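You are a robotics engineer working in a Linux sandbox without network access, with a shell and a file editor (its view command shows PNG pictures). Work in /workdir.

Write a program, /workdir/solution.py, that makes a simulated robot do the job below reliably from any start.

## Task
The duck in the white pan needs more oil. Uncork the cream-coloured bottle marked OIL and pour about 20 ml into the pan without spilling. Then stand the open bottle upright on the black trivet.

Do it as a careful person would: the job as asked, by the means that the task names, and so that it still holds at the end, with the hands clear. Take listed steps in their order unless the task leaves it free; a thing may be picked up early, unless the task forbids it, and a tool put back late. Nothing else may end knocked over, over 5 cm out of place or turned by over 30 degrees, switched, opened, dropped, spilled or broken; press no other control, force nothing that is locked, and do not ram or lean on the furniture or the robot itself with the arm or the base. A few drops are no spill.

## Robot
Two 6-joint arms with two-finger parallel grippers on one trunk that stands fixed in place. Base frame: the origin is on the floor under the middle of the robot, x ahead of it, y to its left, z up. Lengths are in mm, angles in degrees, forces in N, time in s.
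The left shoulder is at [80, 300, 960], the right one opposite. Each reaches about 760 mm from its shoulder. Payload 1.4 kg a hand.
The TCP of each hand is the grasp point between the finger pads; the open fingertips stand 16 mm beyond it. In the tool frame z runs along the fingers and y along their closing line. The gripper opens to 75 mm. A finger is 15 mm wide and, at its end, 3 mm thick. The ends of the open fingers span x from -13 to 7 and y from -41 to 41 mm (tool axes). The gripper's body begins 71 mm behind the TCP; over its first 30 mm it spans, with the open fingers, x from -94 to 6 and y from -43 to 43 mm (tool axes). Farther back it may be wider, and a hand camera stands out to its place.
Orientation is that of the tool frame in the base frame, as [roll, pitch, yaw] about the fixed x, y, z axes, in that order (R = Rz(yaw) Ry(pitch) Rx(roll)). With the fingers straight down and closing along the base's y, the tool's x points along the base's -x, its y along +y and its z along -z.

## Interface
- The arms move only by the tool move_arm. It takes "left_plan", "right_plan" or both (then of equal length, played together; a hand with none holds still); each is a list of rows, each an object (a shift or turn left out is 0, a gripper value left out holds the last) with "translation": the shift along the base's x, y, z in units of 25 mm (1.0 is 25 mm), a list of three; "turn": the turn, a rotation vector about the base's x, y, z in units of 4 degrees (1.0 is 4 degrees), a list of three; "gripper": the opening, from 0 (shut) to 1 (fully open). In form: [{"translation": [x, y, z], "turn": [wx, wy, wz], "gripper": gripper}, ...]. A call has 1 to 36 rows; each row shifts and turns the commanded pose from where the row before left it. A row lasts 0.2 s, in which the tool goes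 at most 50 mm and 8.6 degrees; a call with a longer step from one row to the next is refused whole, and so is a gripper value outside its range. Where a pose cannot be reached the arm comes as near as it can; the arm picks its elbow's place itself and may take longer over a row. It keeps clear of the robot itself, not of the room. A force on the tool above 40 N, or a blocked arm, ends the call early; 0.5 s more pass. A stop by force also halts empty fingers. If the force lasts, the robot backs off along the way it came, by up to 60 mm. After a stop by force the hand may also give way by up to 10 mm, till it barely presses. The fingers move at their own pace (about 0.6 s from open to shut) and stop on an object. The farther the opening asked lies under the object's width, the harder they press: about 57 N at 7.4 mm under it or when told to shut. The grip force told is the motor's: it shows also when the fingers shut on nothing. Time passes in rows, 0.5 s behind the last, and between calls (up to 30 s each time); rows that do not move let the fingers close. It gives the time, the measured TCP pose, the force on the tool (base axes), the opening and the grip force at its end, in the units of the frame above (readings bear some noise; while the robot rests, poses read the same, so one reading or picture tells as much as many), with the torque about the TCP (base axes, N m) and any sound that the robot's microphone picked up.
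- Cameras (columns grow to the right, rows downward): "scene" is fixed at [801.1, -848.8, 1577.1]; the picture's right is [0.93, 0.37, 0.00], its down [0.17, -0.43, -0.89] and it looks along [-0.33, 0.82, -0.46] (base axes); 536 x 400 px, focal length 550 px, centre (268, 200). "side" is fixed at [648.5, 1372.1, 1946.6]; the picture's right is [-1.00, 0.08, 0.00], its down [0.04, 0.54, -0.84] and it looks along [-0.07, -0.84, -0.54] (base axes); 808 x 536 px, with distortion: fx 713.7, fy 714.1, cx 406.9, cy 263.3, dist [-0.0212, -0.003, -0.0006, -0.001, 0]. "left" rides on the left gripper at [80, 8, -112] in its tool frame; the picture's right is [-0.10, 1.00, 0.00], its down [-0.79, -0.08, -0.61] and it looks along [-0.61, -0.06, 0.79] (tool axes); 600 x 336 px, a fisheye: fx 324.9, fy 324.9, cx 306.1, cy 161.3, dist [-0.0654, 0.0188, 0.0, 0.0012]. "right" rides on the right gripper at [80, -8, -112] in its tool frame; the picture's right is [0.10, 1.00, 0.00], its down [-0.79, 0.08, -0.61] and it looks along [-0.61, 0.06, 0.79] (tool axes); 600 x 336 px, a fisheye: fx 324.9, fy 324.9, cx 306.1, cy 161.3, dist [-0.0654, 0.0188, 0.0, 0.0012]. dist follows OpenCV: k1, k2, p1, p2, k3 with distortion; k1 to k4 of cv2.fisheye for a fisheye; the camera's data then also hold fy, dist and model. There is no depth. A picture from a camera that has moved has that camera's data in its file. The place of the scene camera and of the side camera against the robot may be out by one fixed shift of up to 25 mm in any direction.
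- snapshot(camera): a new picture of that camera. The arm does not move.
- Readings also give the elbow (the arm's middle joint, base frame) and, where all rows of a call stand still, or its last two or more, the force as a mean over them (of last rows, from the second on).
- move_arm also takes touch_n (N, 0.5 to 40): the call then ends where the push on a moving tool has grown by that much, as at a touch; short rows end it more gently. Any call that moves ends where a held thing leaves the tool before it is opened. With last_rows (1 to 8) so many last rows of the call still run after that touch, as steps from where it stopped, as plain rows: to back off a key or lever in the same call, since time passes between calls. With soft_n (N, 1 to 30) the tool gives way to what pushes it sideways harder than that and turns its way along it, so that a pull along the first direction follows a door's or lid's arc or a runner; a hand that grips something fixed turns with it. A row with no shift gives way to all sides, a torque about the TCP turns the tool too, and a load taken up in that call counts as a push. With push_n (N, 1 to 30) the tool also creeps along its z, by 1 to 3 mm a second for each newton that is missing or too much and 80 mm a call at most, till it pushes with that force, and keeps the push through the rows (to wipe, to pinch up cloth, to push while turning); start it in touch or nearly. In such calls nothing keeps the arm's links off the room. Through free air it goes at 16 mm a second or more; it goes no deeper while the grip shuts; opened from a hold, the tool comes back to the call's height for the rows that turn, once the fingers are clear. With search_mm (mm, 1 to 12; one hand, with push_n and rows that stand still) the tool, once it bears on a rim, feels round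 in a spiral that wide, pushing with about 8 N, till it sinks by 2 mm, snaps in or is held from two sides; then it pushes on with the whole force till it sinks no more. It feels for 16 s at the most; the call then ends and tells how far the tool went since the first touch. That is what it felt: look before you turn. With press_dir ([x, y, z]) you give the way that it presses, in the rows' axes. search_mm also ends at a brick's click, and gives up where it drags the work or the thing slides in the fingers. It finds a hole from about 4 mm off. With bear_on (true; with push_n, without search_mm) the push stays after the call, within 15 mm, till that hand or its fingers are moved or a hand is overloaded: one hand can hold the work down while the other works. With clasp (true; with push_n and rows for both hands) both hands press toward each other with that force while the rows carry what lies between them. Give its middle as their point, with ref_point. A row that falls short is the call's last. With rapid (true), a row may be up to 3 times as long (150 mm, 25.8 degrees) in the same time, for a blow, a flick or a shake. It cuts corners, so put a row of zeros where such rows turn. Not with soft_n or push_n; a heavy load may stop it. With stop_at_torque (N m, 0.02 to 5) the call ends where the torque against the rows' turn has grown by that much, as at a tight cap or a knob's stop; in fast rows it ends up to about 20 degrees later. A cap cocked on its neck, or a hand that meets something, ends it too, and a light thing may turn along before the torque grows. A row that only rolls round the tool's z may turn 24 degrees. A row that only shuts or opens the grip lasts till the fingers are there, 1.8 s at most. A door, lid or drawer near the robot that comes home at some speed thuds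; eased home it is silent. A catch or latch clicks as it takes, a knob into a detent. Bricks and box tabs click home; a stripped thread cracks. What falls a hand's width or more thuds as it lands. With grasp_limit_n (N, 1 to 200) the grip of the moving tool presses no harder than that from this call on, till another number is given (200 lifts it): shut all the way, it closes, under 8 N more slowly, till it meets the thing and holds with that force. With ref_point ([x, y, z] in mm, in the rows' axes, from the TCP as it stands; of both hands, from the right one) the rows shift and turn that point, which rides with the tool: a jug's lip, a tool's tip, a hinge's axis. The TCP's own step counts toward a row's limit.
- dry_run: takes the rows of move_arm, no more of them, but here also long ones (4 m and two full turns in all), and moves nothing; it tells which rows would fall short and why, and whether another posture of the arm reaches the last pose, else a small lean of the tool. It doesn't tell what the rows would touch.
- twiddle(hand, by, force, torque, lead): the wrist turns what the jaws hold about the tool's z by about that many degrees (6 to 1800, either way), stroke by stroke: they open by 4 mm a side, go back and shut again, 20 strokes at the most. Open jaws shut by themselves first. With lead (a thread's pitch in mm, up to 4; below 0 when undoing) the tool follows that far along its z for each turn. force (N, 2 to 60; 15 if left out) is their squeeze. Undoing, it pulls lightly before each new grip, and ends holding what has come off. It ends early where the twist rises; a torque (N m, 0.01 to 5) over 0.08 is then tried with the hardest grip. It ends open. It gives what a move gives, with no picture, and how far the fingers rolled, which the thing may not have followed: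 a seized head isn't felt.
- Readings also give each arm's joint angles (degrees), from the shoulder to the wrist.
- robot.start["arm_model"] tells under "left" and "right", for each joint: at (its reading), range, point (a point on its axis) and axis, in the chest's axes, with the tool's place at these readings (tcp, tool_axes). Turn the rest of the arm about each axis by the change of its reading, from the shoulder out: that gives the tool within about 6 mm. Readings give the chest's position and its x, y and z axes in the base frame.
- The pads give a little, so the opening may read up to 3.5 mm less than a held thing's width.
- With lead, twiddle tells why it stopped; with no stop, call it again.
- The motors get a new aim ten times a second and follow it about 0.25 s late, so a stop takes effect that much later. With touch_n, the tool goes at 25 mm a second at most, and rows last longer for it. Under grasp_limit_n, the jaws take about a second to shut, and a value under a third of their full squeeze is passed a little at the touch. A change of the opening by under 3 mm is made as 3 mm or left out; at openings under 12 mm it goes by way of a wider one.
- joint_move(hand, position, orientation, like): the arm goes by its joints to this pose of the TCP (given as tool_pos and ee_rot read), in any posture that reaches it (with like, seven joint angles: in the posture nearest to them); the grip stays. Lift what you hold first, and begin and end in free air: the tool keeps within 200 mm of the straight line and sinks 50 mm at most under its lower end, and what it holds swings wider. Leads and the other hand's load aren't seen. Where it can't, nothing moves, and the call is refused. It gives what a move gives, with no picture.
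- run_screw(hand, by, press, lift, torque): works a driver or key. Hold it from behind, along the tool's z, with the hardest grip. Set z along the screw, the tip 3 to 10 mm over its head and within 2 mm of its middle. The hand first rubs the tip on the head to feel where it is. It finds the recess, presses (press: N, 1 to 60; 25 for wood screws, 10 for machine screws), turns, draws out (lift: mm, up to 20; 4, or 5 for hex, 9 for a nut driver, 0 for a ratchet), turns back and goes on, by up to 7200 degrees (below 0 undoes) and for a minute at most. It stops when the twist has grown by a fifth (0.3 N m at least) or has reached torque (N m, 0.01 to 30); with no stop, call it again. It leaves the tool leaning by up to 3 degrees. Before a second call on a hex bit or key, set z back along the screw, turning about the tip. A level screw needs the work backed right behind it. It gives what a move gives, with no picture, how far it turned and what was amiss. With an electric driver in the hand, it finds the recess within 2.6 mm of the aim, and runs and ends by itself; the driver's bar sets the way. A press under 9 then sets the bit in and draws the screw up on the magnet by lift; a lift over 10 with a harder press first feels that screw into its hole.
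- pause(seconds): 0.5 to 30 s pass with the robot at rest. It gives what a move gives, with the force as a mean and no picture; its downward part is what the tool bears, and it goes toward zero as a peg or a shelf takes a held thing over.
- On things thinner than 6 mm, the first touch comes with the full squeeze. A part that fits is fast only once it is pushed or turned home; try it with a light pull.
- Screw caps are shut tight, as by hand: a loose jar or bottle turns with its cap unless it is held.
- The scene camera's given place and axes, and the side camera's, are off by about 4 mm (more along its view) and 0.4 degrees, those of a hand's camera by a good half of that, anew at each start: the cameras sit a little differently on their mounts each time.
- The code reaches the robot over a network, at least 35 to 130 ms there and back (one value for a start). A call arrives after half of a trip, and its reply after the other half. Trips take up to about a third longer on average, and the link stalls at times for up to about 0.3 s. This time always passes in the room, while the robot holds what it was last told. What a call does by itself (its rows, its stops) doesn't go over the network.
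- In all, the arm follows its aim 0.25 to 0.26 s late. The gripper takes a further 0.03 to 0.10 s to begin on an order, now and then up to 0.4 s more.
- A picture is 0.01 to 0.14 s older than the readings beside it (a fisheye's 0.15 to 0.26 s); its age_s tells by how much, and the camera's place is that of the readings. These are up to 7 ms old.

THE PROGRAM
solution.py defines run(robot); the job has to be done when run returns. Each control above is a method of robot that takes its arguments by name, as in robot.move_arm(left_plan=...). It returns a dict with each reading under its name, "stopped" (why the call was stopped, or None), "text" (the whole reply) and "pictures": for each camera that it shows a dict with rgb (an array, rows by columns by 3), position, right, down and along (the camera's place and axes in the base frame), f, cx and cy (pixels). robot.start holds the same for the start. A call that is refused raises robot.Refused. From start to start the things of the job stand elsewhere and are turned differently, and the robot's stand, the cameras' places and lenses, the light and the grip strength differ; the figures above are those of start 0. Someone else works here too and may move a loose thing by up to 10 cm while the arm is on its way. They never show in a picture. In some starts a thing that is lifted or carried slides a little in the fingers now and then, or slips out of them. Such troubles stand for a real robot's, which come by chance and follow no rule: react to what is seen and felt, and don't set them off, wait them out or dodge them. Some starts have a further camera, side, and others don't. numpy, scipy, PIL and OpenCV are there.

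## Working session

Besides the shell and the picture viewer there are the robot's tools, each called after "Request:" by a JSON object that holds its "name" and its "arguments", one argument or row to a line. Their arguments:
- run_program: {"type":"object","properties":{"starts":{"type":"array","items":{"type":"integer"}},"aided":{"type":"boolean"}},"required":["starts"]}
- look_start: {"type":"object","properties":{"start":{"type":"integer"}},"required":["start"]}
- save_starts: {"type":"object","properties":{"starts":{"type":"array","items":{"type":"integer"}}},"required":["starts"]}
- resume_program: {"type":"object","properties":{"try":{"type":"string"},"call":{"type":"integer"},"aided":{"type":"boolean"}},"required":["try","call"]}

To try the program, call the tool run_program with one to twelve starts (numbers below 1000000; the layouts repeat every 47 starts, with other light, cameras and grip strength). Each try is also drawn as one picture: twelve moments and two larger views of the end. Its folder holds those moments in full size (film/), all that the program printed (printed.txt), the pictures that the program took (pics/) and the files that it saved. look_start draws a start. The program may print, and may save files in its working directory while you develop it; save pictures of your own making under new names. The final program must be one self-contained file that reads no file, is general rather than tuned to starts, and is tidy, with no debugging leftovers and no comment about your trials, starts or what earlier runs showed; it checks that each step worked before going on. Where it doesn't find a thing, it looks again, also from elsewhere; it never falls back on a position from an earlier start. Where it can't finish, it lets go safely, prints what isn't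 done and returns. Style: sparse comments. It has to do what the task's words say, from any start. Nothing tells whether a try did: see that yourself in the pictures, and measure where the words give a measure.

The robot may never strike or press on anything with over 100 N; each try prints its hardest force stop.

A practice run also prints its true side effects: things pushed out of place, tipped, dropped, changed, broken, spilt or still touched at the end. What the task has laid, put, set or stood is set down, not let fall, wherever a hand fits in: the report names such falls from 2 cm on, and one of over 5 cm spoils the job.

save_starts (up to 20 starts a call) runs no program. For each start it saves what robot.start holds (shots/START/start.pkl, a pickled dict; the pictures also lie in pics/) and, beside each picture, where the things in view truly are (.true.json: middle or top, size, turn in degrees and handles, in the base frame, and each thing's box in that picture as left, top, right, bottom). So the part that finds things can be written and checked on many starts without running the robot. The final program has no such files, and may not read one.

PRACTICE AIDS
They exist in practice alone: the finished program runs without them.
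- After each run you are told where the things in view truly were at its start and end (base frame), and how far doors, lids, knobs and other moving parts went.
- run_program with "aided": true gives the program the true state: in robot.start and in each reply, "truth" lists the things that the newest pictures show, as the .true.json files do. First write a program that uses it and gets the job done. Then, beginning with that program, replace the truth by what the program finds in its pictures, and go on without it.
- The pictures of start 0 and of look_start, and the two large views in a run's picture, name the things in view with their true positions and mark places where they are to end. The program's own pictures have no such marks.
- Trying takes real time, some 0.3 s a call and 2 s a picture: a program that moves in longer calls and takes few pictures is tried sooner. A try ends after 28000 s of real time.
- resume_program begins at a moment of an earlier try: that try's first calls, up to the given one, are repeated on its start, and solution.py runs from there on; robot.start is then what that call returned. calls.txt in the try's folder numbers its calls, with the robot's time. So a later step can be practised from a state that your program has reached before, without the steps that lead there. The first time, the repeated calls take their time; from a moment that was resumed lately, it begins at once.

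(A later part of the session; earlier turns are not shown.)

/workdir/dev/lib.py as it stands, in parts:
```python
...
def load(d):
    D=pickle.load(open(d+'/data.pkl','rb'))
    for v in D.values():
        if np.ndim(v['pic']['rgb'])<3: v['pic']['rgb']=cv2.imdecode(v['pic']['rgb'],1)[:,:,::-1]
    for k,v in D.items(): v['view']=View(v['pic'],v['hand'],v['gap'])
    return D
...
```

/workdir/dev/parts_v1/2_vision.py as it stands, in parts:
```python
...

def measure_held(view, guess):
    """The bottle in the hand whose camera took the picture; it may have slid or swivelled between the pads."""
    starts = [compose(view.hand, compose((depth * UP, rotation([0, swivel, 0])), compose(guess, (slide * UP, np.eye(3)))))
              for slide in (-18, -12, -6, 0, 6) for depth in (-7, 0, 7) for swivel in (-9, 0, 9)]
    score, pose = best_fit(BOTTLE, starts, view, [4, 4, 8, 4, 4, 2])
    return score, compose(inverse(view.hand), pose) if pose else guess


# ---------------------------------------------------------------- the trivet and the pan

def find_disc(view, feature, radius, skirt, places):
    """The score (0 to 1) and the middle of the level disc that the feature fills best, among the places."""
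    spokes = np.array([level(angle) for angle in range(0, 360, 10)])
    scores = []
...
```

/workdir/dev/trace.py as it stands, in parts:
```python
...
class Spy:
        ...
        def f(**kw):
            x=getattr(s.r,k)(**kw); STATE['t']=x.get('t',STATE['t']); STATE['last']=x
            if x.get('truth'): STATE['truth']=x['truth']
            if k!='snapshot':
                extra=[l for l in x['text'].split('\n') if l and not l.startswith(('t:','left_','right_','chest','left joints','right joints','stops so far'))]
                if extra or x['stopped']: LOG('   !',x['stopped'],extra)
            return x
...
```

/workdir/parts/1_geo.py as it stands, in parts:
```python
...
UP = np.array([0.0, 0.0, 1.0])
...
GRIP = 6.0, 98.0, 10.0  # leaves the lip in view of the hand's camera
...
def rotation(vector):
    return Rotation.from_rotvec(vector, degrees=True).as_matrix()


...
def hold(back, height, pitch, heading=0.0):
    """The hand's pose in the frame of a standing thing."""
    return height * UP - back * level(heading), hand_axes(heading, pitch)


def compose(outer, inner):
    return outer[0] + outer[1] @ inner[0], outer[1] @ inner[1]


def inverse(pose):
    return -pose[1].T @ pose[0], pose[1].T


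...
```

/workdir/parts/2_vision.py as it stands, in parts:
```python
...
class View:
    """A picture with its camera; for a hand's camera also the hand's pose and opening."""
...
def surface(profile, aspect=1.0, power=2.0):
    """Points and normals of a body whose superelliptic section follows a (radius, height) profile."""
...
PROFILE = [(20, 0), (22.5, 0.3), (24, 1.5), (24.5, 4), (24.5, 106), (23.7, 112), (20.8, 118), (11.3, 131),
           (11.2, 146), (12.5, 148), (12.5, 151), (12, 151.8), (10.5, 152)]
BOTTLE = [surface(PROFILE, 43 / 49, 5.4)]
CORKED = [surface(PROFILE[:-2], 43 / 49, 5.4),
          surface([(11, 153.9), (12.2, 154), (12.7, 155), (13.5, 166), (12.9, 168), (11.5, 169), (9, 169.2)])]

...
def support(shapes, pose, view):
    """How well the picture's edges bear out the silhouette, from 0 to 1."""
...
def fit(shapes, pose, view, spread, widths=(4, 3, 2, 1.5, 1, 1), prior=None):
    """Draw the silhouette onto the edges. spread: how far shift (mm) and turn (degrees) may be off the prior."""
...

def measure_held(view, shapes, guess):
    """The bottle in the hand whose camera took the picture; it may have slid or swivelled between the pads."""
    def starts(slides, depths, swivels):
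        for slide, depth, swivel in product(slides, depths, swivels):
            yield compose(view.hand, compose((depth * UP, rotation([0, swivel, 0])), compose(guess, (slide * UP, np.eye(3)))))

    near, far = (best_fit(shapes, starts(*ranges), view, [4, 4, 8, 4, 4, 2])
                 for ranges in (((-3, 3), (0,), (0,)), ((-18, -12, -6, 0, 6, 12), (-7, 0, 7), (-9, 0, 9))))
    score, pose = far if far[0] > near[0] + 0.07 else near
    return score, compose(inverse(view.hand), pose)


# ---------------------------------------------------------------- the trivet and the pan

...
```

```bash
cd /workdir; cut -c1-200 runs/033_start15/log.txt | grep -v "     left\|     right" | head -120; cat runs/033_start15/printed.txt
```

```text
   0.0 > uncork
   1.8 > take_bottle
   1.8 > find_bottle
   1.8 > survey
   1.8   see find_trivet 0 scene (0.887 [455.9 -19.6 918. ]) true [453.0, -52.0, 909.0] -6.0 0
   1.8   see find_trivet 1 side (0.836 [446.3 -44.5 918. ]) true [453.0, -52.0, 909.0] -6.0 0
   1.8   see find_pan 0 scene (0.881 [ 816.7 -175.   963. ]) true [820.0, -210.0, 934.0] -90.0 0
   1.8   see find_pan 1 side (0.975 [ 808.9 -201.7  963. ]) true [820.0, -210.0, 934.0] -90.0 0
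   1.8   see search_bottle 0 scene (0.597 <[ 441.8 -235.6  899.2] z[0.3 0.3] h141>) true [439.0, -269.0, 976.0] 136.0 0
   1.8   see search_bottle 1 side (0.485 <[ 431.  -258.2  898.9] z[ 0.2 -0.4] h142>) true [439.0, -269.0, 976.0] 136.0 0
   1.8 < survey ([ 441.8 -235.6  899.2] [ 431.  -258.2  898.9])
   4.8   see search_bottle 2 right (0.514 <[ 449.  -277.   915.2] z[-3.1  0.9] h133>) true [439.0, -269.0, 976.0] 136.0 0
   4.8 < find_bottle <[ 449.  -277.   915.2] z[-3.1  0.9] h133>
   4.8 > grasp <[ 449.  -277.   915.2] z[0. 0.] h133> 402.951
   7.4   see measure_corked 3 right (0.664 <[ 447.3 -278.6  897.6] z[-1.9  1.2] h131>) true [439.0, -269.0, 976.0] 136.0 0
   7.4 > home_in right <[ 449.  -277.   915.2] z[0. 0.] h133>   15
  11.0   see measure_corked 4 right (0.573 <[ 438.9 -280.   901.6] z[-1.2  1.8] h135>) true [439.0, -269.0, 976.0] 136.0 0
  13.0   see measure_corked 5 right (0.676 <[ 437.  -282.9  901.4] z[-0.7  2.2] h136>) true [439.0, -269.0, 976.0] 136.0 0
  13.0 < home_in <[ 437.  -282.9  901.4] z[-0.7  2.2] h136>
  16.4 > pick_up <[ 437.  -282.9  901.4] z[-0.7  2.2] h136> 402.951
  16.4 > home_in right <[ 437.  -282.9  901.4] z[-0.7  2.2] h136>   4
  17.9   see measure_close 6 right (0.530 <[ 435.  -273.8  903.4] z[-0.8  2. ] h136>) true [439.0, -269.0, 976.0] 136.0 0
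  20.6   see measure_close 7 right (0.522 <[ 435.  -272.7  905.4] z[-0.9  1.7] h136>) true [439.0, -269.0, 976.0] 136.0 0
  20.6 < home_in <[ 435.  -272.7  905.4] z[-0.9  1.7] h136>
  20.6 > grip right 0
  22.8 < grip 48.500
  22.8 > check_hold
  22.8   see measure_held 8 right (0.507 <[92.7 -0.9 22.5] z[-56.5   0.6] h-91>) true [438.0, -268.0, 976.0] 136.0 1
  22.8 < check_hold None
  26.6    ! stopped in row 6 (right hand): the held thing left the tool; the commanded pose is now the measured one ['stopped in row 6 (right hand): the held thing left the tool; the commanded pose is
  26.6 > grip right 75
  28.2 < grip 74.900
  28.2 > withdraw <[ 435.  -272.7  905.4] z[-0.9  1.7] h136> 402.951
  32.8 < withdraw None
  32.8 < pick_up False
  32.8 < grasp False
  32.8 > find_bottle
  32.8 > survey
  32.8   see find_trivet 9 scene (0.918 [456.1 -19.1 918. ]) true [453.0, -52.0, 909.0] -6.0 0
  32.8   see find_trivet 10 side (0.847 [445.8 -44.5 918. ]) true [453.0, -52.0, 909.0] -6.0 0
  32.8   see find_pan 9 scene (0.877 [ 816.9 -174.9  963. ]) true [820.0, -210.0, 934.0] -90.0 0
  32.8   see find_pan 10 side (0.976 [ 808.8 -201.9  963. ]) true [820.0, -210.0, 934.0] -90.0 0
  32.8   see search_bottle 9 scene (0.640 <[ 434.6 -228.6  900.6] z[0.  0.5] h145>) true [431.0, -263.0, 976.0] 136.0 0
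  32.8   see search_bottle 10 side (0.387 <[ 424.7 -252.4  898.6] z[-0.5 -0.2] h-29>) true [431.0, -263.0, 976.0] 136.0 0
  32.8 < survey ([ 434.6 -228.6  900.6] [ 424.7 -252.4  898.6])
  36.1   see search_bottle 11 right (0.500 <[ 433.7 -270.8  913.6] z[-0.   1.1] h131>) true [431.0, -263.0, 976.0] 136.0 0
  36.1 < find_bottle <[ 433.7 -270.8  913.6] z[-0.   1.1] h131>
  36.1 > grasp <[ 433.7 -270.8  913.6] z[0. 0.] h131> 400.568
  38.7   see measure_corked 12 right (0.619 <[ 437.6 -274.4  899.3] z[-1.5  1.3] h130>) true [431.0, -263.0, 976.0] 136.0 0
  38.7 > home_in right <[ 433.7 -270.8  913.6] z[0. 0.] h131>   15
  42.5   see measure_corked 13 right (0.658 <[ 430.1 -273.9  902.6] z[-1.1  2. ] h134>) true [431.0, -263.0, 976.0] 136.0 0
  42.5 < home_in <[ 430.1 -273.9  902.6] z[-1.1  2. ] h134>
  46.0 > pick_up <[ 430.1 -273.9  902.6] z[-1.1  2. ] h134> 400.568
  46.0 > home_in right <[ 430.1 -273.9  902.6] z[-1.1  2. ] h134>   4
  47.5   see measure_close 14 right (0.519 <[ 426.8 -266.9  904.5] z[-1.2  1.7] h134>) true [431.0, -263.0, 976.0] 136.0 0
  50.2   see measure_close 15 right (0.436 <[ 426.1 -267.   905.9] z[-0.7  1.1] h135>) true [431.0, -263.0, 976.0] 136.0 0
  50.2 < home_in <[ 426.1 -267.   905.9] z[-0.7  1.1] h135>
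  50.2 > grip right 0
  52.0 < grip 48.500
  52.0 > check_hold
  52.0   see measure_held 16 right (0.504 <[94.3 -0.7 21.3] z[-56.5   0.4] h-90>) true [430.0, -262.0, 976.0] 136.0 1
  52.0 < check_hold None
  55.2 < pick_up True
  55.2 < grasp True
  55.2 < take_bottle None
  60.1 > check_hold
  60.1   see measure_held 17 right (0.478 <[76.8  1.2 26.6] z[-55.3  -0.4] h-90>) true [434.0, -112.0, 1105.0] -172.0 24
  60.1 < check_hold None
  60.1 > pinch
  65.2 > home_in left <[ 456.4 -123.6 1052.7] z[-22.5  11.3] h7>   12
  70.4   see measure_corked 18 left (0.715 <[ 462.6 -141.3 1055.3] z[-24.6  14.6] h7>) true [434.0, -112.0, 1105.0] -172.0 24
  70.4 < home_in <[ 462.6 -141.3 1055.3] z[-24.6  14.6] h7>
  70.4 > home_in left <[ 462.6 -141.3 1055.3] z[-24.6  14.6] h7>   5
  74.9   see measure_close 19 left (0.610 <[ 464.3 -139.7 1053.1] z[-24.3  14.6] h7>) true [434.0, -112.0, 1105.0] -172.0 24
  74.9 < home_in <[ 464.3 -139.7 1053.1] z[-24.3  14.6] h7>
  76.8 > grip left 0
  78.2 < grip 24.700
  78.2 < pinch True
  78.2 > pull
  84.6    ! None ['heard: pop']
  84.6 < pull True
  84.6 > put_cork_down
  91.7   see find_trivet 20 left (0.957 [444.4 -64.4 931.6]) true [453.0, -52.0, 909.0] -6.0 0
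  91.7   see clutter 20 left 0.006 
  91.7   see clutter 20 left 0.086 
  91.7   see clutter 20 left 0.208 
  91.7   see clutter 20 left 0.006 
  91.7   see clutter 20 left 0.006 
  91.7   see clutter 20 left 0.006 
  91.7   see clutter 20 left 0.006 
  91.7   see clutter 20 left 0.006 
  91.7   see clutter 20 left 0.006 
  95.9 > lower left 110
 104.5 < lower None
 104.5 > grip left 60
 105.7 < grip 59.800
 107.8 > grip left 75
 109.0 < grip 74.600
 109.0 < put_cork_down None
 109.0 < uncork None
 109.0 > pour
 109.0 > find_trivet
 111.1   see find_trivet 21 left (0.956 [440.2 -68.3 935.5]) true [453.0, -52.0, 909.0] -6.0 0
 111.1 < find_trivet None
 111.1 > check_hold
 111.1   see measure_held 22 right (0.545 <[69.1 -0.2 28.1] z[-54.6  -0.1] h-90>) true [437.0, -180.0, 1047.0] 131.0 6
 111.1 < check_hold None
 111.1 > lip_is_clear
 111.1 < lip_is_clear False
 111.1 > stand_on_counter
 119.3 > lower right 70
 122.6 < lower None
 122.6 > release_bottle
 123.5 > grip right 75
 124.8 < grip 74.900
 124.8 < release_bottle (<[ 434.9 -264.4  935.6] z[-3.1  1.6] h-84> 5.359)
 124.8 < stand_on_counter (<[ 434.9 -264.4  935.6] z[-3.1  1.6] h-84> 5.359)
 124.8 > pick_up <[ 434.9 -264.4  935.6] z[-3.1  1.6] h-84> 5.359
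 124.8 > home_in right <[ 434.9 -264.4  935.6] z[-3.1  1.6] h-84>   4
 127.9   see measure_close 23 right (0.369 <[ 433.4 -266.9  921.8] z[-2.7 -0.7] h-83>) true [443.0, -266.0, 976.0] 98.0 0
Not done: pour the oil, stand the bottle on the trivet (the bottle could not be gripped anew).
```

```bash
cd /workdir; cat dev/fits.py dev/t12.py dev/lib.py; ls runs/033_start15
```

```text
from lib import *
ims=[]
for name in sys.argv[2].split(','):
  for tag,v,a,r in calls(sys.argv[1],name):
    pose=compose(v['view'].hand,r[1]) if name=='measure_held' else r[1]
    if len(sys.argv)>3 and r[0]>float(sys.argv[3]): continue
    ims.append(draw(v['view'],CORKED if name in('search_bottle','measure_corked') or (name=='measure_close' and v['camera']=='left') else BOTTLE,pose,f'{tag}\n{r[0]:.2f}',240,tall=1.6))
mont(ims[:32],min(8,len(ims)),w=240)
from lib import *
ims=[]
for tag,v,a,r in calls(sys.argv[1],'measure_held'):
    t=time.time(); S=CORKED if v['t']<45 else BOTTLE; r=measure_held(v['view'],S,a[0]); print(tag,v['t'],round(time.time()-t,1),round(r[0],2),r[1][0],r[1][0]+152*r[1][1][:,2])
    vw=v['view']; px=outline(S,compose(vw.hand,r[1]),vw)[1]
    im=cv2.resize((255*(vw.rgb[:,:,::-1]/255.)**.6).astype(np.uint8),None,fx=2,fy=2,interpolation=cv2.INTER_CUBIC)
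    for p in px: cv2.circle(im,tuple(int(round(2*x+.5)) for x in p),1,(0,255,0),-1)
    im=im[::-1,::-1][100:,380:760].copy(); h=r[1]; lip=h[0]+152*h[1][:,2]
    cv2.putText(im,'%s %.2f'%(tag,r[0]),(3,16),0,.6,(255,0,255),2); cv2.putText(im,'%s %.0f'%(lip,h[1][2,2]*57.3),(3,36),0,.6,(255,0,255),2); ims.append(im)
mont(ims[:12],6,w=300)
import sys,pickle,glob,time,json,os
sys.path.insert(0,'/workdir/dev')
exec(open('/workdir/parts/1_geo.py').read()); exec(open('/workdir/parts/2_vision.py').read())
from mont import mont
np.set_printoptions(precision=1,suppress=True,linewidth=200)
def thing(T,name):
    L=[t for t in T or [] if t['name']==name and 'centre' in t]
    return L[0] if L else None
def draw(view,shapes,pose,label='',size=300,col=(0,255,0),flip=True,tall=2):
    px=outline(shapes,pose,view)[1] if pose else []
    if len(px)==0: px=view.middle[None]
    c=(px.min(0)+px.max(0))/2; h=max(np.ptp(px,axis=0).max()*0.6,20); k=size*tall/(2*h)
    M=np.array([[k,0,size/2-k*c[0]],[0,k,size*tall/2-k*c[1]]])
    im=cv2.warpAffine(view.rgb[:,:,::-1].astype(np.uint8),M,(size,int(tall*size)),flags=cv2.INTER_CUBIC)
    for p in px@M[:,:2].T+M[:,2]: cv2.circle(im,tuple(int(round(x)) for x in p),1,col,-1)
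    if flip and view.hand is not None: im=im[::-1,::-1].copy()
    for i,l in enumerate(label.split('\n')): cv2.putText(im,l,(3,16+18*i),0,0.5,(255,0,255),2)
    return im
def load(d):
    D=pickle.load(open(d+'/data.pkl','rb'))
    for v in D.values():
        if np.ndim(v['pic']['rgb'])<3: v['pic']['rgb']=cv2.imdecode(v['pic']['rgb'],1)[:,:,::-1]
    for k,v in D.items(): v['view']=View(v['pic'],v['hand'],v['gap'])
    return D
def calls(pattern,name):
    for d in sorted(glob.glob('/workdir/runs/'+pattern)):
        if not os.path.exists(d+'/data.pkl'): continue
        for k,v in load(d).items():
            for c in v.get('calls',[]):
                if c[0]==name: yield os.path.basename(d).replace('start','s')+':%s'%k,v,c[1],c[2]
calls.txt
data.pkl
film
film.png
log.txt
pics
printed.txt
solution.py
```

```bash
cd /workdir; sed -i "s/S=CORKED if v\['t'\]<45 else BOTTLE/S=CORKED if v['t']<float(sys.argv[2]) else BOTTLE/" dev/t12.py; cd dev; python t12.py '033_start15' 100; cat mont.py
```

```text
033_s15:8 22.8 0.4 0.51 [92.7 -0.9 22.5] [-57.1   0.8  -2.8]
033_s15:16 52.0 0.4 0.5 [94.3 -0.7 21.3] [-55.5   0.4  -4.5]
033_s15:17 60.1 0.4 0.48 [76.8  1.2 26.6] [-69.9   0.  -13.1]
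033_s15:22 111.1 0.3 0.55 [69.1 -0.2 28.1] [-75.7  -0.3 -18.1]
import sys,cv2,numpy as np,os
def mont(files,cols,out='/workdir/dev/v.png',w=600,flip=False):
    ims=[]
    for f in files:
        im=cv2.imread(f) if isinstance(f,str) else f
        if flip and isinstance(f,str) and ('left' in f or 'right' in f): im=im[::-1,::-1]
        im=cv2.resize(im,(w,int(im.shape[0]*w/im.shape[1])),interpolation=cv2.INTER_CUBIC).copy()
        if isinstance(f,str): cv2.putText(im,os.path.basename(f)[:-4],(5,18),0,0.55,(0,255,0),2)
        ims.append(im)
    rows=[]
    for i in range(0,len(ims),cols):
        r=ims[i:i+cols];H=max(x.shape[0] for x in r)
        r=[cv2.copyMakeBorder(x,0,H-x.shape[0],0,0,0) for x in r]+[np.zeros((H,w,3),np.uint8)]*(cols-len(r))
        rows.append(np.hstack(r))
    cv2.imwrite(out,np.vstack(rows))
if __name__=='__main__':
    mont(sys.argv[3:],int(sys.argv[1]),w=int(sys.argv[2]),flip=True)
```

View /workdir/dev/v.png

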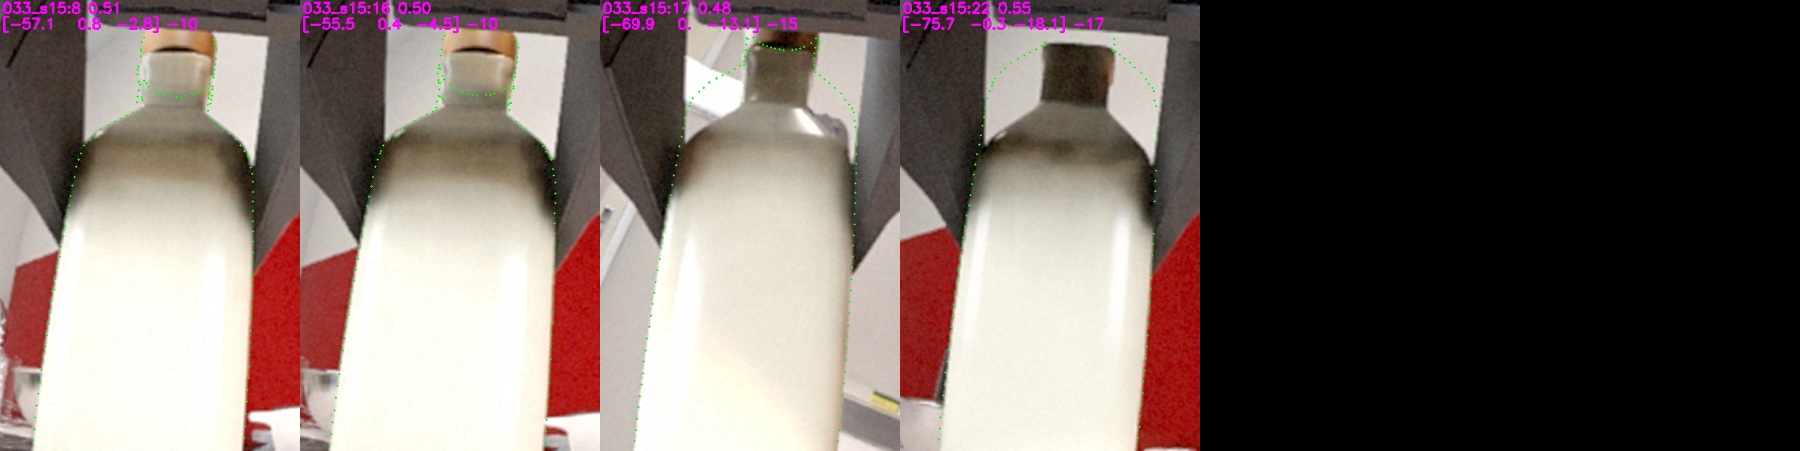

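```bash
cd /workdir/dev; cat > held_set.py <<'E'
from lib import *
S=[]
for d in sorted(glob.glob('/workdir/runs/0[23]*')):
    if not os.path.exists(d+'/data.pkl') or int(os.path.basename(d)[:3])<24: continue
    try: D=load(d)
    except Exception as e: print(d,e); continue
    L=open(d+'/log.txt').read().split('\n')
    pops=[float(l.split()[0]) for l in L if '< pull True' in l]
    for k,v in D.items():
        for c in v.get('calls',[]):
            if c[0]=='measure_held':
                S.append(dict(tag=os.path.basename(d).replace('start','s')+':%s'%k,pic=v['pic'],hand=v['hand'],gap=v['gap'],guess=c[1][-1],r=c[2],open=bool(pops and v['t']>pops[0])))
                print(S[-1]['tag'],S[-1]['open'],v['gap'],c[1][-1][0],round(c[2][0],2),c[2][1][0])
pickle.dump(S,open('held.pkl','wb'))
E
python held_set.py
```

```text
024_s10:7 False 42.6 [95.5  0.  22.9] 0.62 [95.7  0.9 25.2]
024_s10:8 False 42.6 [95.7  0.9 25.2] 0.46 [90.   0.3 23.8]
024_s11:6 False 42.6 [95.5  0.  22.9] 0.59 [96.5  3.1 19.9]
024_s12:6 False 48.4 [95.5  0.  22.9] 0.46 [87.9  1.1 36.2]
024_s12:7 False 48.4 [87.9  1.1 36.2] 0.52 [93.2  1.6 23.3]
024_s12:14 True 48.4 [93.2  1.6 23.3] 0.61 [95.5  2.1 24.2]
024_s4:5 False 48.4 [95.5  0.  22.9] 0.64 [96.8 -1.6 23.1]
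024_s4:6 False 48.4 [96.8 -1.6 23.1] 0.51 [86.4 -1.1 21.2]
024_s5:6 False 42.8 [95.5  0.  22.9] 0.69 [95.9 -1.8 22.9]
024_s5:7 False 42.8 [95.9 -1.8 22.9] 0.56 [94.8 -2.6 21.7]
024_s5:14 True 42.8 [94.8 -2.6 21.7] 0.64 [95.9 -1.5 20.2]
024_s9:5 False 48.6 [95.5  0.  22.9] 0.63 [94.   0.6 25.2]
024_s9:6 False 48.6 [94.   0.6 25.2] 0.57 [80.7  1.  20.6]
024_s9:12 True 48.6 [80.7  1.  20.6] 0.66 [95.3 -0.4 23.8]
030_s10:7 False 42.8 [95.5  0.  22.9] 0.42 [93.3  0.6 20.7]
030_s10:15 False 42.8 [95.5  0.  22.9] 0.43 [94.7  0.8 22. ]
030_s10:16 False 42.8 [94.7  0.8 22. ] 0.37 [93.   0.4 21.1]
030_s10:22 True 42.6 [93.   0.4 21.1] 0.62 [94.7  0.3 32.2]
030_s4:6 False 48.8 [95.5  0.  22.9] 0.42 [95.2 -0.2 22.6]
030_s4:7 False 48.8 [95.2 -0.2 22.6] 0.48 [96.  -0.2 21.4]
030_s4:13 True 48.4 [96.  -0.2 21.4] 0.64 [95.9 -0.1 28.1]
031_s1:5 False 48.6 [95.5  0.  22.9] 0.52 [93.9 -1.8 25.5]
031_s1:6 False 48.6 [93.9 -1.8 25.5] 0.44 [92.3 -0.1 26.2]
031_s1:13 True 48.4 [92.3 -0.1 26.2] 0.51 [94.9 -1.4 24.1]
031_s2:6 False 48.6 [95.5  0.  22.9] 0.48 [96.1  0.1 21.3]
031_s2:7 False 48.6 [96.1  0.1 21.3] 0.5 [96.4  0.5 21.5]
031_s2:13 True 48.6 [96.4  0.5 21.5] 0.6 [96.7 -0.3 28.2]
031_s3:6 False 42.7 [95.5  0.  22.9] 0.44 [92.5 -0.4 17.6]
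031_s3:7 False 42.7 [92.5 -0.4 17.6] 0.43 [92.  -0.8 17.1]
031_s3:14 True 42.7 [92.  -0.8 17.1] 0.62 [93.8 -1.6 22.9]
031_s5:5 False 42.8 [95.5  0.  22.9] 0.59 [97.6 -0.  21.7]
031_s5:6 False 42.8 [97.6 -0.  21.7] 0.54 [97.5 -0.5 20.8]
031_s5:14 True 42.8 [97.5 -0.5 20.8] 0.68 [98.6 -0.3 21.1]
032_s0:8 False 42.6 [95.5  0.  22.9] 0.48 [93.5 -3.1 20.2]
032_s0:9 False 42.4 [93.5 -3.1 20.2] 0.5 [93.5 -3.7 28.1]
032_s0:16 True 42.2 [93.5 -3.7 28.1] 0.59 [91.2 -2.9 31. ]
032_s11:8 False 42.6 [95.5  0.  22.9] 0.43 [94.7  3.1 17.7]
032_s11:9 False 42.6 [94.7  3.1 17.7] 0.43 [91.2  5.3 17.5]
032_s11:15 True 42.6 [91.2  5.3 17.5] 0.62 [92.   3.9 31.3]
032_s6:8 False 48.7 [95.5  0.  22.9] 0.45 [97.1 -1.8 22.9]
032_s6:9 False 48.7 [97.1 -1.8 22.9] 0.46 [96.6 -1.4 23.3]
032_s6:13 False 48.4 [96.6 -1.4 23.3] 0.5 [94.6  0.3 33.4]
032_s6:19 True 48.4 [94.6  0.3 33.4] 0.59 [95.8 -0.5 31.9]
032_s7:8 False 43.0 [95.5  0.  22.9] 0.6 [95.7  0.6 21.4]
032_s7:9 False 43.0 [95.7  0.6 21.4] 0.5 [95.4  0.9 21.2]
032_s7:15 True 42.8 [95.4  0.9 21.2] 0.61 [95.6  0.6 23.9]
033_s1:6 False 48.4 [95.5  0.  22.9] 0.46 [95.5 -1.2 23.3]
033_s1:7 False 48.4 [95.5 -1.2 23.3] 0.45 [93.7  0.6 23.5]
033_s1:13 True 48.4 [93.7  0.6 23.5] 0.61 [97.4 -0.3 23.8]
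033_s13:8 False 48.6 [95.5  0.  22.9] 0.44 [94.6 -1.8 21.5]
033_s13:9 False 48.6 [94.6 -1.8 21.5] 0.4 [93.3 -1.2 21.2]
033_s13:15 True 48.6 [93.3 -1.2 21.2] 0.6 [95.1 -1.8 24.5]
033_s14:8 False 42.8 [95.5  0.  22.9] 0.51 [92.  -0.2 15.8]
033_s14:9 False 42.8 [92.  -0.2 15.8] 0.47 [89.4 -1.6 18. ]
033_s14:15 True 42.5 [89.4 -1.6 18. ] 0.68 [91.1  0.5 30.4]
033_s15:8 False 48.5 [95.5  0.  22.9] 0.51 [92.7 -0.9 22.5]
033_s15:16 False 48.5 [95.5  0.  22.9] 0.5 [94.3 -0.7 21.3]
033_s15:17 False 48.5 [94.3 -0.7 21.3] 0.48 [76.8  1.2 26.6]
033_s15:22 True 48.5 [76.8  1.2 26.6] 0.55 [69.1 -0.2 28.1]
033_s3:7 False 42.7 [95.5  0.  22.9] 0.44 [94.1 -1.  19.2]
033_s3:8 False 42.7 [94.1 -1.  19.2] 0.43 [92.8 -1.  18.3]
033_s3:14 True 42.7 [92.8 -1.  18.3] 0.62 [94.6 -1.5 21.2]
033_s8:8 False 48.6 [95.5  0.  22.9] 0.52 [95.5 -1.7 22. ]
033_s8:9 False 48.6 [95.5 -1.7 22. ] 0.5 [94.4 -2.1 22.3]
033_s8:15 True 48.6 [94.4 -2.1 22.3] 0.63 [96.1 -0.6 23.3]
```

```bash
cd /workdir/dev; cat > t13.py <<'E'
from lib import *
S=pickle.load(open('held.pkl','rb'))
NECK=[surface([(24.5,95)]+PROFILE[4:],43/49,5.4)]
def mh(view,guess):
    fits=[]
    for slide,swivel in product((0,-7,-14,-21,-28),(0,-9,9)):
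        start=compose(view.hand,compose((np.zeros(3),rotation([0,swivel,0])),compose(guess,(slide*UP,np.eye(3)))))
        pose=fit(BOTTLE,start,view,[4,4,6,4,4,2],(3,2,1.5,1.5,1,1))
        fits.append(((support(BOTTLE,pose,view)+support(NECK,pose,view))/2,pose,slide,swivel))
    fits.sort(key=lambda f:-f[0])
    return [(f[0],compose(inverse(view.hand),f[1]))+f[2:] for f in fits]
lip=lambda h:h[0]+152*h[1][:,2]
for s in S:
    v=View(s['pic'],s['hand'],s['gap']); g=inverse(hold(*GRIP,90*(s['gap']>45.7)))
    F=mh(v,g); b=F[0]; other=[f for f in F if abs(lip(f[1])[0]-lip(b[1])[0])>5]
    G=mh(v,compose(g,(15*UP,np.eye(3))))
    print('%-12s'%s['tag'],int(s['open']),'%.2f'%b[0],b[1][0],lip(b[1]),b[2:],'| 2nd',('%.2f'%other[0][0],lip(other[0][1]).round()) if other else '','| slid %.2f'%G[0][0],lip(G[0][1])-lip(b[1]))
E
python t13.py
```

```text
024_s10:7    0 0.57 [95.4  0.8 24.2] [-53.2   0.5  -7.9] (0, 0) | 2nd ('0.31', array([-46.,   1.,  -9.])) | slid 0.57 [-0. -0.  0.]
024_s10:8    0 0.38 [93.9  1.3 28.7] [-53.2  -1.2  -9.5] (0, -9) | 2nd ('0.32', array([-36.,  -0.,  -0.])) | slid 0.37 [-11.1  -0.6  -3.3]
024_s11:6    0 0.47 [96.4  3.3 20.2] [-53.4   1.9  -5.5] (0, 0) | 2nd ('0.31', array([-27.,   2.,   0.])) | slid 0.47 [-0.   0.1  0. ]
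024_s12:6    0 0.49 [93.8  3.1 24.1] [-55.4   1.8  -4.8] (0, 0) | 2nd ('0.29', array([-28.,   1.,   1.])) | slid 0.50 [-0.1  0.1  0.1]
024_s12:7    0 0.43 [93.6  1.7 23.4] [-55.8  -0.1  -4.1] (0, 0) | 2nd ('0.33', array([-36.,  -0.,   0.])) | slid 0.44 [-0.1 -0.   0. ]
024_s12:14   1 0.50 [95.   2.2 24.1] [-54.3   1.   -4.5] (0, -9) | 2nd ('0.40', array([-48.,   2., -11.])) | slid 0.52 [ 0.  -0.1 -0. ]
024_s4:5     0 0.59 [96.8 -1.6 23. ] [-52.5  -0.6  -5.3] (0, 0) | 2nd ('0.35', array([-46.,   0.,  -4.])) | slid 0.59 [-0.1 -0.   0.1]
024_s4:6     0 0.42 [94.8 -0.3 26.6] [-53.7  -1.5  -5.6] (0, -9) | 2nd ('0.30', array([-49.,   0.,  -0.])) | slid 0.37 [ 2.9  0.6 -2.3]
024_s5:6     0 0.58 [95.4 -1.8 22.8] [-53.2  -1.6  -9.2] (0, -9) | 2nd ('0.34', array([-26.,  -2.,  -3.])) | slid 0.58 [-0.  0. -0.]
024_s5:7     0 0.40 [90.  -0.7 30.8] [-57.2  -2.1  -7.1] (0, -9) | 2nd ('0.35', array([-50.,  -1.,  -1.])) | slid 0.40 [-0.  -0.1 -0.3]
024_s5:14    1 0.56 [94.8 -1.9 21.1] [-54.4  -1.2  -8.1] (0, -9) | 2nd ('0.36', array([-33.,  -2.,  -5.])) | slid 0.56 [ 0.1 -0.  -0. ]
024_s9:5     0 0.59 [94.   0.6 25.2] [-54.8   0.3  -6. ] (0, 0) | 2nd ('0.34', array([-47.,   0.,  -7.])) | slid 0.59 [-0.1 -0.   0.1]
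024_s9:6     0 0.41 [93.9  1.  24.1] [-54.9   0.7  -7. ] (0, -9) | 2nd ('0.35', array([-35.,   1.,  -2.])) | slid 0.45 [-15.4   0.   -0.7]
024_s9:12    1 0.57 [95.  -0.5 23.3] [-54.  -0.  -7.] (0, -9) | 2nd ('0.36', array([-41.,   0.,  -6.])) | slid 0.57 [-0.  0. -0.]
030_s10:7    0 0.52 [94.2  1.2 26.1] [-54.    0.4  -7.8] (0, 0) | 2nd ('0.35', array([-45.,   1.,  -9.])) | slid 0.53 [-0. -0.  0.]
030_s10:15   0 0.52 [95.1  1.3 26. ] [-53.2   0.1  -7.3] (0, 0) | 2nd ('0.38', array([-46.,   1.,  -5.])) | slid 0.52 [-0. -0.  0.]
030_s10:16   0 0.38 [94.4  1.1 26. ] [-54.2  -0.4  -5.9] (0, 0) | 2nd ('0.33', array([-34.,  -0.,  -1.])) | slid 0.40 [-8.6 -0.7 -0.5]
030_s10:22   1 0.57 [94.3  0.5 32.4] [-51.8   0.7  -9.2] (0, -9) | 2nd ('0.36', array([-42.,   1.,  -7.])) | slid 0.56 [ 0.3  0.  -0.2]
030_s4:6     0 0.56 [95.3 -0.5 23.4] [-54.   -1.   -5.2] (0, 0) | 2nd ('0.33', array([-45.,  -0., -13.])) | slid 0.54 [-0.1  0.   0. ]
030_s4:7     0 0.36 [94.2  1.1 27.5] [-53.9  -1.2  -6.7] (0, -9) | 2nd ('0.30', array([-38.,   1.,   2.])) | slid 0.48 [-12.2  -0.5   0.1]
030_s4:13    1 0.51 [95.3 -0.  28.1] [-52.1  -1.5  -8.9] (0, -9) | 2nd ('0.33', array([-46.,  -1.,  -9.])) | slid 0.51 [-0.  0.  0.]
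031_s1:5     0 0.58 [94.4 -2.1 26.8] [-54.9  -2.8  -1.9] (0, 0) | 2nd ('0.31', array([-50.,  -2.,  -7.])) | slid 0.57 [-0.2  0.   0.2]
031_s1:6     0 0.41 [92.5 -0.4 25.3] [-57.8  -2.3   3. ] (0, 9) | 2nd ('0.31', array([-38.,  -1.,   6.])) | slid 0.39 [ 1.9  0.2 -3.7]
031_s1:13    1 0.45 [95.4 -1.8 24.8] [-54.3  -2.5  -1.4] (0, 0) | 2nd ('0.32', array([-48.,  -2.,  -7.])) | slid 0.45 [0.1 0.  0. ]
031_s2:6     0 0.49 [96.5  0.3 25.3] [-52.1  -1.2  -6.5] (0, -9) | 2nd ('0.31', array([-41.,   0.,  -1.])) | slid 0.49 [ 0.2 -0.1 -0.3]
031_s2:7     0 0.34 [95.   1.2 24.4] [-54.3  -1.3  -3.8] (0, 0) | 2nd ('0.32', array([-37.,   0.,   4.])) | slid 0.41 [ 1.5  0.2 -2.3]
031_s2:13    1 0.47 [96.2 -0.3 28.4] [-51.7  -0.9  -6.7] (-7, -9) | 2nd ('0.36', array([-33.,  -0.,  -1.])) | slid 0.48 [-0.3 -0.3  0.3]
031_s3:6     0 0.45 [93.7 -0.2 23.1] [-55.4  -3.3  -6.1] (0, 0) | 2nd ('0.34', array([-34.,  -3.,  -4.])) | slid 0.46 [-0.  -0.  -0.1]
031_s3:7     0 0.47 [91.1  0.4 24.7] [-58.5  -2.7  -2.4] (0, 0) | 2nd ('0.34', array([-49.,  -2.,  -3.])) | slid 0.43 [ 0.4 -0.  -0.3]
031_s3:14    1 0.54 [94.1 -1.6 23.3] [-54.9  -3.4  -6.8] (0, 0) | 2nd ('0.37', array([-34.,  -3.,  -3.])) | slid 0.57 [-0.6  0.2  0.3]
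031_s5:5     0 0.58 [98.   0.2 24.2] [-50.4  -2.9  -8.7] (0, -9) | 2nd ('0.34', array([-56.,  -2.,   3.])) | slid 0.56 [ 0.   0.  -0.2]
031_s5:6     0 0.45 [93.4  1.2 29.7] [-54.2  -2.8  -6.5] (0, -9) | 2nd ('0.32', array([-43.,  -2.,  -1.])) | slid 0.41 [-2.   0.6  4.7]
031_s5:14    1 0.60 [98.4 -0.5 21.7] [-50.7  -2.2  -7.7] (0, -9) | 2nd ('0.33', array([-37.,  -3.,   4.])) | slid 0.61 [-0.  0.  0.]
032_s0:8     0 0.45 [95.2 -3.3 23.4] [-54.3  -3.4  -4.3] (0, 0) | 2nd ('0.27', array([-40.,  -3.,   2.])) | slid 0.47 [ 0.1 -0.1 -0.1]
032_s0:9     0 0.24 [118.6  -1.8   9.1] [-33.3  -1.3   3.7] (-21, 9) | 2nd ('0.22', array([-47.,  -1., -10.])) | slid 0.21 [-17.4  -1.   -8.8]
032_s0:16    1 0.45 [97.7 -1.9 21. ] [-52.   -2.6  -5.6] (0, 0) | 2nd ('0.40', array([-38.,  -3.,   2.])) | slid 0.46 [0. 0. 0.]
032_s11:8    0 0.45 [95.2  3.4 20.7] [-54.5   1.4  -6. ] (0, 0) | 2nd ('0.31', array([-41.,   2.,   5.])) | slid 0.46 [-0.  0. -0.]
032_s11:9    0 0.29 [91.6 -0.1 28. ] [-56.8   1.9  -4.8] (0, 0) | 2nd ('0.22', array([-40.,  -1.,   0.])) | slid 0.29 [-6.1 -0.2  2.2]
032_s11:15   1 0.48 [85.   2.8 42.7] [-58.5   3.2  -7.6] (0, -9) | 2nd ('0.23', array([-52.,   2.,  -7.])) | slid 0.44 [ 0.3 -0.1 -0.2]
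032_s6:8     0 0.49 [97.5 -1.8 26.3] [-50.8  -0.6  -6.8] (0, -9) | 2nd ('0.37', array([-41.,  -0.,  -3.])) | slid 0.47 [-0.  -0.1 -0.1]
032_s6:9     0 0.37 [95.3  0.2 30.6] [-52.3   0.2  -5.8] (-7, -9) | 2nd ('0.30', array([-35.,   0.,   3.])) | slid 0.37 [-13.6  -0.2  -0. ]
032_s6:13    0 0.40 [93.5  0.9 34.8] [-51.9  -0.7  -9.3] (0, -9) | 2nd ('0.33', array([-58.,  -0.,   2.])) | slid 0.43 [-9.3 -0.7 -2.9]
032_s6:19    1 0.52 [95.8 -0.3 32.3] [-50.4  -1.   -9.4] (0, -9) | 2nd ('0.34', array([-40.,  -0.,  -7.])) | slid 0.52 [-0. -0.  0.]
032_s7:8     0 0.48 [96.   0.9 23.6] [-53.4  -0.5  -4.3] (0, 0) | 2nd ('0.34', array([-41.,   0.,  -4.])) | slid 0.48 [ 0. -0. -0.]
032_s7:9     0 0.46 [95.3  1.9 25. ] [-53.9  -0.9  -3.9] (0, 0) | 2nd ('0.39', array([-47.,  -1., -10.])) | slid 0.49 [ 0.  0. -0.]
032_s7:15    1 0.53 [95.7  0.9 25. ] [-53.1  -0.4  -5.8] (0, -9) | 2nd ('0.39', array([-47.,   0., -11.])) | slid 0.54 [ 1.   0.2 -1. ]
033_s1:6     0 0.51 [95.7 -1.3 24.5] [-53.6  -3.3  -4. ] (0, 0) | 2nd ('0.29', array([-36.,  -2.,   3.])) | slid 0.48 [ 0.2  0.3 -0.3]
033_s1:7     0 0.38 [93.8  0.8 27. ] [-55.3  -2.6  -2.4] (0, 0) | 2nd ('0.33', array([-39.,  -1.,   7.])) | slid 0.38 [-16.6  -0.5  -3.1]
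033_s1:13    1 0.48 [97.1 -0.6 23.8] [-52.4  -2.7  -3.8] (0, -9) | 2nd ('0.31', array([-33.,  -2.,   0.])) | slid 0.47 [ 0.5 -0.1 -0.3]
033_s13:8    0 0.53 [95.3 -1.6 26.3] [-52.9  -1.6  -7.3] (0, -9) | 2nd ('0.35', array([-48.,  -0.,  -4.])) | slid 0.53 [-0. -0.  0.]
033_s13:9    0 0.41 [93.6 -0.2 28.5] [-54.2  -1.1  -7. ] (0, -9) | 2nd ('0.31', array([-27.,  -0.,   2.])) | slid 0.40 [-12.7  -0.2  -0.2]
033_s13:15   1 0.55 [95.4 -1.4 25.5] [-53.2  -1.1  -6.6] (0, -9) | 2nd ('0.36', array([-46.,  -0.,  -3.])) | slid 0.56 [-0.1 -0.1  0. ]
033_s14:8    0 0.50 [93.   0.2 21.3] [-56.6   0.1  -5.8] (0, 0) | 2nd ('0.38', array([-35.,  -0.,  -3.])) | slid 0.53 [-0.1 -0.1 -0.4]
033_s14:9    0 0.43 [90.7 -1.2 23.3] [-59.   -0.5  -3.2] (0, 0) | 2nd ('0.34', array([-45.,   1.,   6.])) | slid 0.45 [ 0.7 -0.3 -1.4]
033_s14:15   1 0.57 [91.   0.5 30.7] [-56.6   0.2  -5.6] (0, 0) | 2nd ('0.38', array([-42.,   0.,  -3.])) | slid 0.58 [-0.  0. -0.]
033_s15:8    0 0.48 [93.4 -0.6 26.9] [-54.6   0.3  -7.5] (0, -9) | 2nd ('0.36', array([-45.,   1.,  -3.])) | slid 0.48 [-0. -0.  0.]
033_s15:16   0 0.47 [94.9 -0.3 24.6] [-53.7  -0.   -7.8] (0, -9) | 2nd ('0.36', array([-38.,   0.,  -5.])) | slid 0.48 [-0.  0.  0.]
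033_s15:17   0 0.36 [90.9  1.7 32.7] [-55.3   0.2  -8.8] (0, -9) | 2nd ('0.30', array([-40.,   1.,  -6.])) | slid 0.41 [-11.5   0.4   0.9]
033_s15:22   1 0.53 [90.3 -0.3 37.3] [-53.3   0.  -12.5] (0, -9) | 2nd ('0.33', array([-38.,  -0.,  -0.])) | slid 0.53 [-0.   0.1  0. ]
033_s3:7     0 0.52 [94.7 -0.8 24.5] [-54.4  -3.3  -5.3] (0, 0) | 2nd ('0.34', array([-24.,  -2.,  -3.])) | slid 0.52 [-0.1 -0.   0. ]
033_s3:8     0 0.40 [92.9 -0.4 23.6] [-56.9  -2.6  -1.9] (0, 0) | 2nd ('0.33', array([-28.,  -2.,  -0.])) | slid 0.41 [-3.9 -0.4 -4.2]
033_s3:14    1 0.54 [94.9 -1.6 21.4] [-54.9  -3.1  -4.7] (0, 0) | 2nd ('0.36', array([-35.,  -2.,  -1.])) | slid 0.53 [-0. -0.  0.]
033_s8:8     0 0.47 [95.1 -1.5 25.3] [-52.9   0.4  -9.1] (0, -9) | 2nd ('0.29', array([-47.,   1.,  -8.])) | slid 0.48 [-0.  0. -0.]
033_s8:9     0 0.41 [94.4 -1.9 23.8] [-54.5  -0.2  -6.8] (0, 0) | 2nd ('0.32', array([-35.,   0.,  -2.])) | slid 0.49 [-11.   -0.3  -1.2]
033_s8:15    1 0.59 [96.1 -0.5 23.9] [-52.3   0.4  -8.8] (0, -9) | 2nd ('0.35', array([-32.,   0.,  -5.])) | slid 0.59 [-0. -0.  0.]
```

```bash
cd /workdir; python - <<'E'
import re
p='parts/2_vision.py'; s=open(p).read()
a=s.index('def measure_held'); b=s.index('# ---------------------------------------------------------------- the trivet and the pan')
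s=s[:a]+'''def measure_held(view, guess):
    """The bottle in the hand whose camera took the picture; it may have slid down or swivelled between the pads."""
    fits = []
    for slide, swivel in product(range(0, 29, 7), (0, -6, 6)):
        prior = compose(guess, (-slide * UP, np.eye(3)))
        start = compose((np.zeros(3), rotation([0, swivel, 0])), prior)
        pose = fit(BOTTLE, compose(view.hand, start), view, [4, 4, 6, 3, 3, 2], (3, 2, 1.5, 1.5, 1, 1), compose(view.hand, prior))
        fits.append(((support(BOTTLE, pose, view) + support(SHOULDER, pose, view)) / 2 - 0.002 * slide, pose))
    score, pose = max(fits, key=lambda found: found[0])
    return score, compose(inverse(view.hand), pose)


'''+s[b:]
s=s.replace('''BOTTLE = [surface(PROFILE, 43 / 49, 5.4)]
''','''BOTTLE = [surface(PROFILE, 43 / 49, 5.4)]
SHOULDER = [surface([(24.5, 95)] + PROFILE[4:], 43 / 49, 5.4)]
''')
open(p,'w').write(s)
E
cd dev; cat > t13.py <<'E'
from lib import *
S=pickle.load(open('held.pkl','rb'))
lip=lambda h:h[0]+152*h[1][:,2]
seen=set()
for s in S:
    first=s['tag'].split(':')[0] not in seen; seen.add(s['tag'].split(':')[0])
    if not (first or s['open']): continue
    v=View(s['pic'],s['hand'],s['gap']); g=inverse(hold(*GRIP,90*(s['gap']>45.7)))
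    b=measure_held(v,g); G=measure_held(v,compose(g,(15*UP,np.eye(3))))
    print('%-12s'%s['tag'],int(s['open']),'%.2f'%b[0],b[1][0],lip(b[1]),'swivel %.1f'%(b[1][1][2,2]*57.3+10),'| slid %.2f'%G[0],lip(G[1])-lip(b[1]))
E
python t13.py
```

```text
024_s10:7    0 0.57 [95.3  0.8 24. ] [-53.3   0.5  -7.8] swivel -2.0 | slid 0.54 [-0. -0. -0.]
024_s11:6    0 0.47 [96.5  3.3 20.1] [-53.4   1.9  -5.5] swivel 0.3 | slid 0.44 [-0.   0.1  0. ]
024_s12:6    0 0.50 [93.8  3.1 23.9] [-55.5   1.8  -4.7] swivel -0.8 | slid 0.48 [-0.1  0.1  0.1]
024_s12:14   1 0.49 [94.9  2.  23.1] [-54.7   1.1  -3.9] swivel -0.2 | slid 0.47 [-0.  -0.1  0. ]
024_s4:5     0 0.59 [96.8 -1.6 23. ] [-52.6  -0.6  -5.3] swivel -0.7 | slid 0.56 [-0.1 -0.   0.1]
024_s5:6     0 0.57 [95.3 -1.9 21.7] [-53.7  -1.7  -8.3] swivel -1.3 | slid 0.55 [-0.4  0.1  0.1]
024_s5:14    1 0.53 [94.7 -2.1 19.8] [-54.8  -1.2  -7.5] swivel -0.3 | slid 0.50 [-0.  -0.   0.1]
024_s9:5     0 0.59 [94.   0.6 25. ] [-54.9   0.3  -5.9] swivel -1.7 | slid 0.57 [-0.5 -0.   0.4]
024_s9:12    1 0.58 [94.7 -0.7 22.7] [-54.4   0.2  -6.5] swivel -1.0 | slid 0.55 [ 0. -0. -0.]
030_s10:7    0 0.53 [94.1  1.2 25.9] [-54.1   0.4  -7.7] swivel -2.7 | slid 0.53 [-0.3 -0.   0.3]
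030_s10:22   1 0.50 [94.1  0.4 30.6] [-52.9   0.7  -8. ] swivel -4.6 | slid 0.46 [-0.1 -0.1  0.1]
030_s4:6     0 0.55 [95.3 -0.5 23.3] [-54.   -1.   -5.1] swivel -0.7 | slid 0.53 [-0.  0. -0.]
030_s4:13    1 0.48 [95.2 -0.1 26.6] [-52.8  -1.5  -8. ] swivel -3.0 | slid 0.46 [-0.1 -0.   0.1]
031_s1:5     0 0.56 [94.3 -2.1 26.7] [-55.1  -2.8  -1.8] swivel -0.7 | slid 0.54 [ 0.2 -0.  -0.1]
031_s1:13    1 0.46 [95.3 -1.8 24.8] [-54.4  -2.6  -1.3] swivel 0.2 | slid 0.43 [ 0.2  0.1 -0.4]
031_s2:6     0 0.48 [95.9  0.3 24. ] [-53.3  -1.1  -5. ] swivel -0.9 | slid 0.45 [ 0.  -0.1 -0. ]
031_s2:13    1 0.44 [95.5 -0.2 26.6] [-53.2  -1.   -5. ] swivel -1.9 | slid 0.41 [-0.   0.1  0. ]
031_s3:6     0 0.46 [93.6 -0.  23.5] [-55.4  -3.4  -6.6] swivel -1.3 | slid 0.45 [-0.5  0.   0.7]
031_s3:14    1 0.55 [94.  -1.6 23.2] [-55.   -3.4  -6.7] swivel -1.3 | slid 0.55 [-0.5  0.2  0.2]
031_s5:5     0 0.56 [97.8  0.1 22.9] [-51.   -2.9  -7.7] swivel -1.6 | slid 0.52 [-0.8  0.2  0.7]
031_s5:14    1 0.55 [98.2 -0.6 20.9] [-51.2  -2.1  -7. ] swivel -0.5 | slid 0.53 [-0.  0.  0.]
032_s0:8     0 0.47 [93.7 -2.7 25.1] [-55.7  -3.5  -3.2] swivel -0.7 | slid 0.49 [-0.5 -0.1  0.4]
032_s0:16    1 0.51 [91.8 -3.5 30.6] [-56.5  -2.9  -2.7] swivel -2.6 | slid 0.42 [ 5.5  0.3 -3.1]
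032_s11:8    0 0.45 [95.2  3.4 20.7] [-54.4   1.4  -6. ] swivel -0.1 | slid 0.44 [-0.1  0.1  0.1]
032_s11:15   1 0.37 [91.7  4.1 31.1] [-54.9   2.6  -9. ] swivel -5.1 | slid 0.37 [ 2.4 -0.4 -1.2]
032_s6:8     0 0.44 [97.1 -1.8 25. ] [-51.8  -0.6  -5.6] swivel -1.6 | slid 0.43 [-7.2  0.2  3.1]
032_s6:19    1 0.46 [95.9 -0.8 28.3] [-52.3  -0.6  -5.6] swivel -2.8 | slid 0.45 [-10.   -0.2   6.2]
032_s7:8     0 0.48 [96.1  0.8 22.9] [-53.6  -0.4  -3.8] swivel -0.1 | slid 0.45 [ 0.1 -0.1 -0.5]
032_s7:15    1 0.53 [95.6  0.8 24. ] [-53.6  -0.4  -5.1] swivel -1.0 | slid 0.54 [-0.5  0.1  0.4]
033_s1:6     0 0.52 [95.7 -1.3 24.3] [-53.6  -3.3  -4. ] swivel -0.7 | slid 0.45 [ 0.2  0.3 -0.2]
033_s1:13    1 0.47 [96.6 -0.5 22.6] [-53.3  -3.   -2.5] swivel 0.5 | slid 0.45 [ 0.1  0.2 -0.2]
033_s13:8    0 0.50 [94.9 -1.8 25.2] [-53.8  -1.2  -6.4] swivel -1.9 | slid 0.48 [-0.1  0.   0. ]
033_s13:15   1 0.55 [95.2 -1.5 24.6] [-53.7  -1.1  -5.9] swivel -1.5 | slid 0.53 [-0.6 -0.1  0.5]
033_s14:8    0 0.55 [93.   0.2 22. ] [-56.3  -0.1  -6.4] swivel -0.7 | slid 0.52 [-0. -0. -0.]
033_s14:15   1 0.58 [90.9  0.5 30.6] [-56.8   0.2  -5.5] swivel -3.6 | slid 0.55 [-0. -0.  0.]
033_s15:8    0 0.44 [93.2 -0.6 25.6] [-55.3   0.4  -6.5] swivel -2.1 | slid 0.41 [-0.1  0.1  0. ]
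033_s15:22   1 0.38 [91.1 -0.3 27.7] [-57.4   0.3  -4.4] swivel -2.1 | slid 0.40 [-6.5 -0.2  0.5]
033_s3:7     0 0.51 [94.2 -1.  24.2] [-54.9  -3.1  -5.3] swivel -1.1 | slid 0.54 [-0.4 -0.1  0.6]
033_s3:14    1 0.54 [94.9 -1.6 21.4] [-54.9  -3.1  -4.7] swivel 0.1 | slid 0.52 [-0.1  0.1 -0. ]
033_s8:8     0 0.45 [95.2 -1.5 23.4] [-53.7   0.4  -7.4] swivel -1.6 | slid 0.43 [-0.1 -0.   0. ]
033_s8:15    1 0.54 [96.  -0.5 23. ] [-52.8   0.3  -8.2] swivel -1.8 | slid 0.52 [-0.1 -0.   0.1]
```

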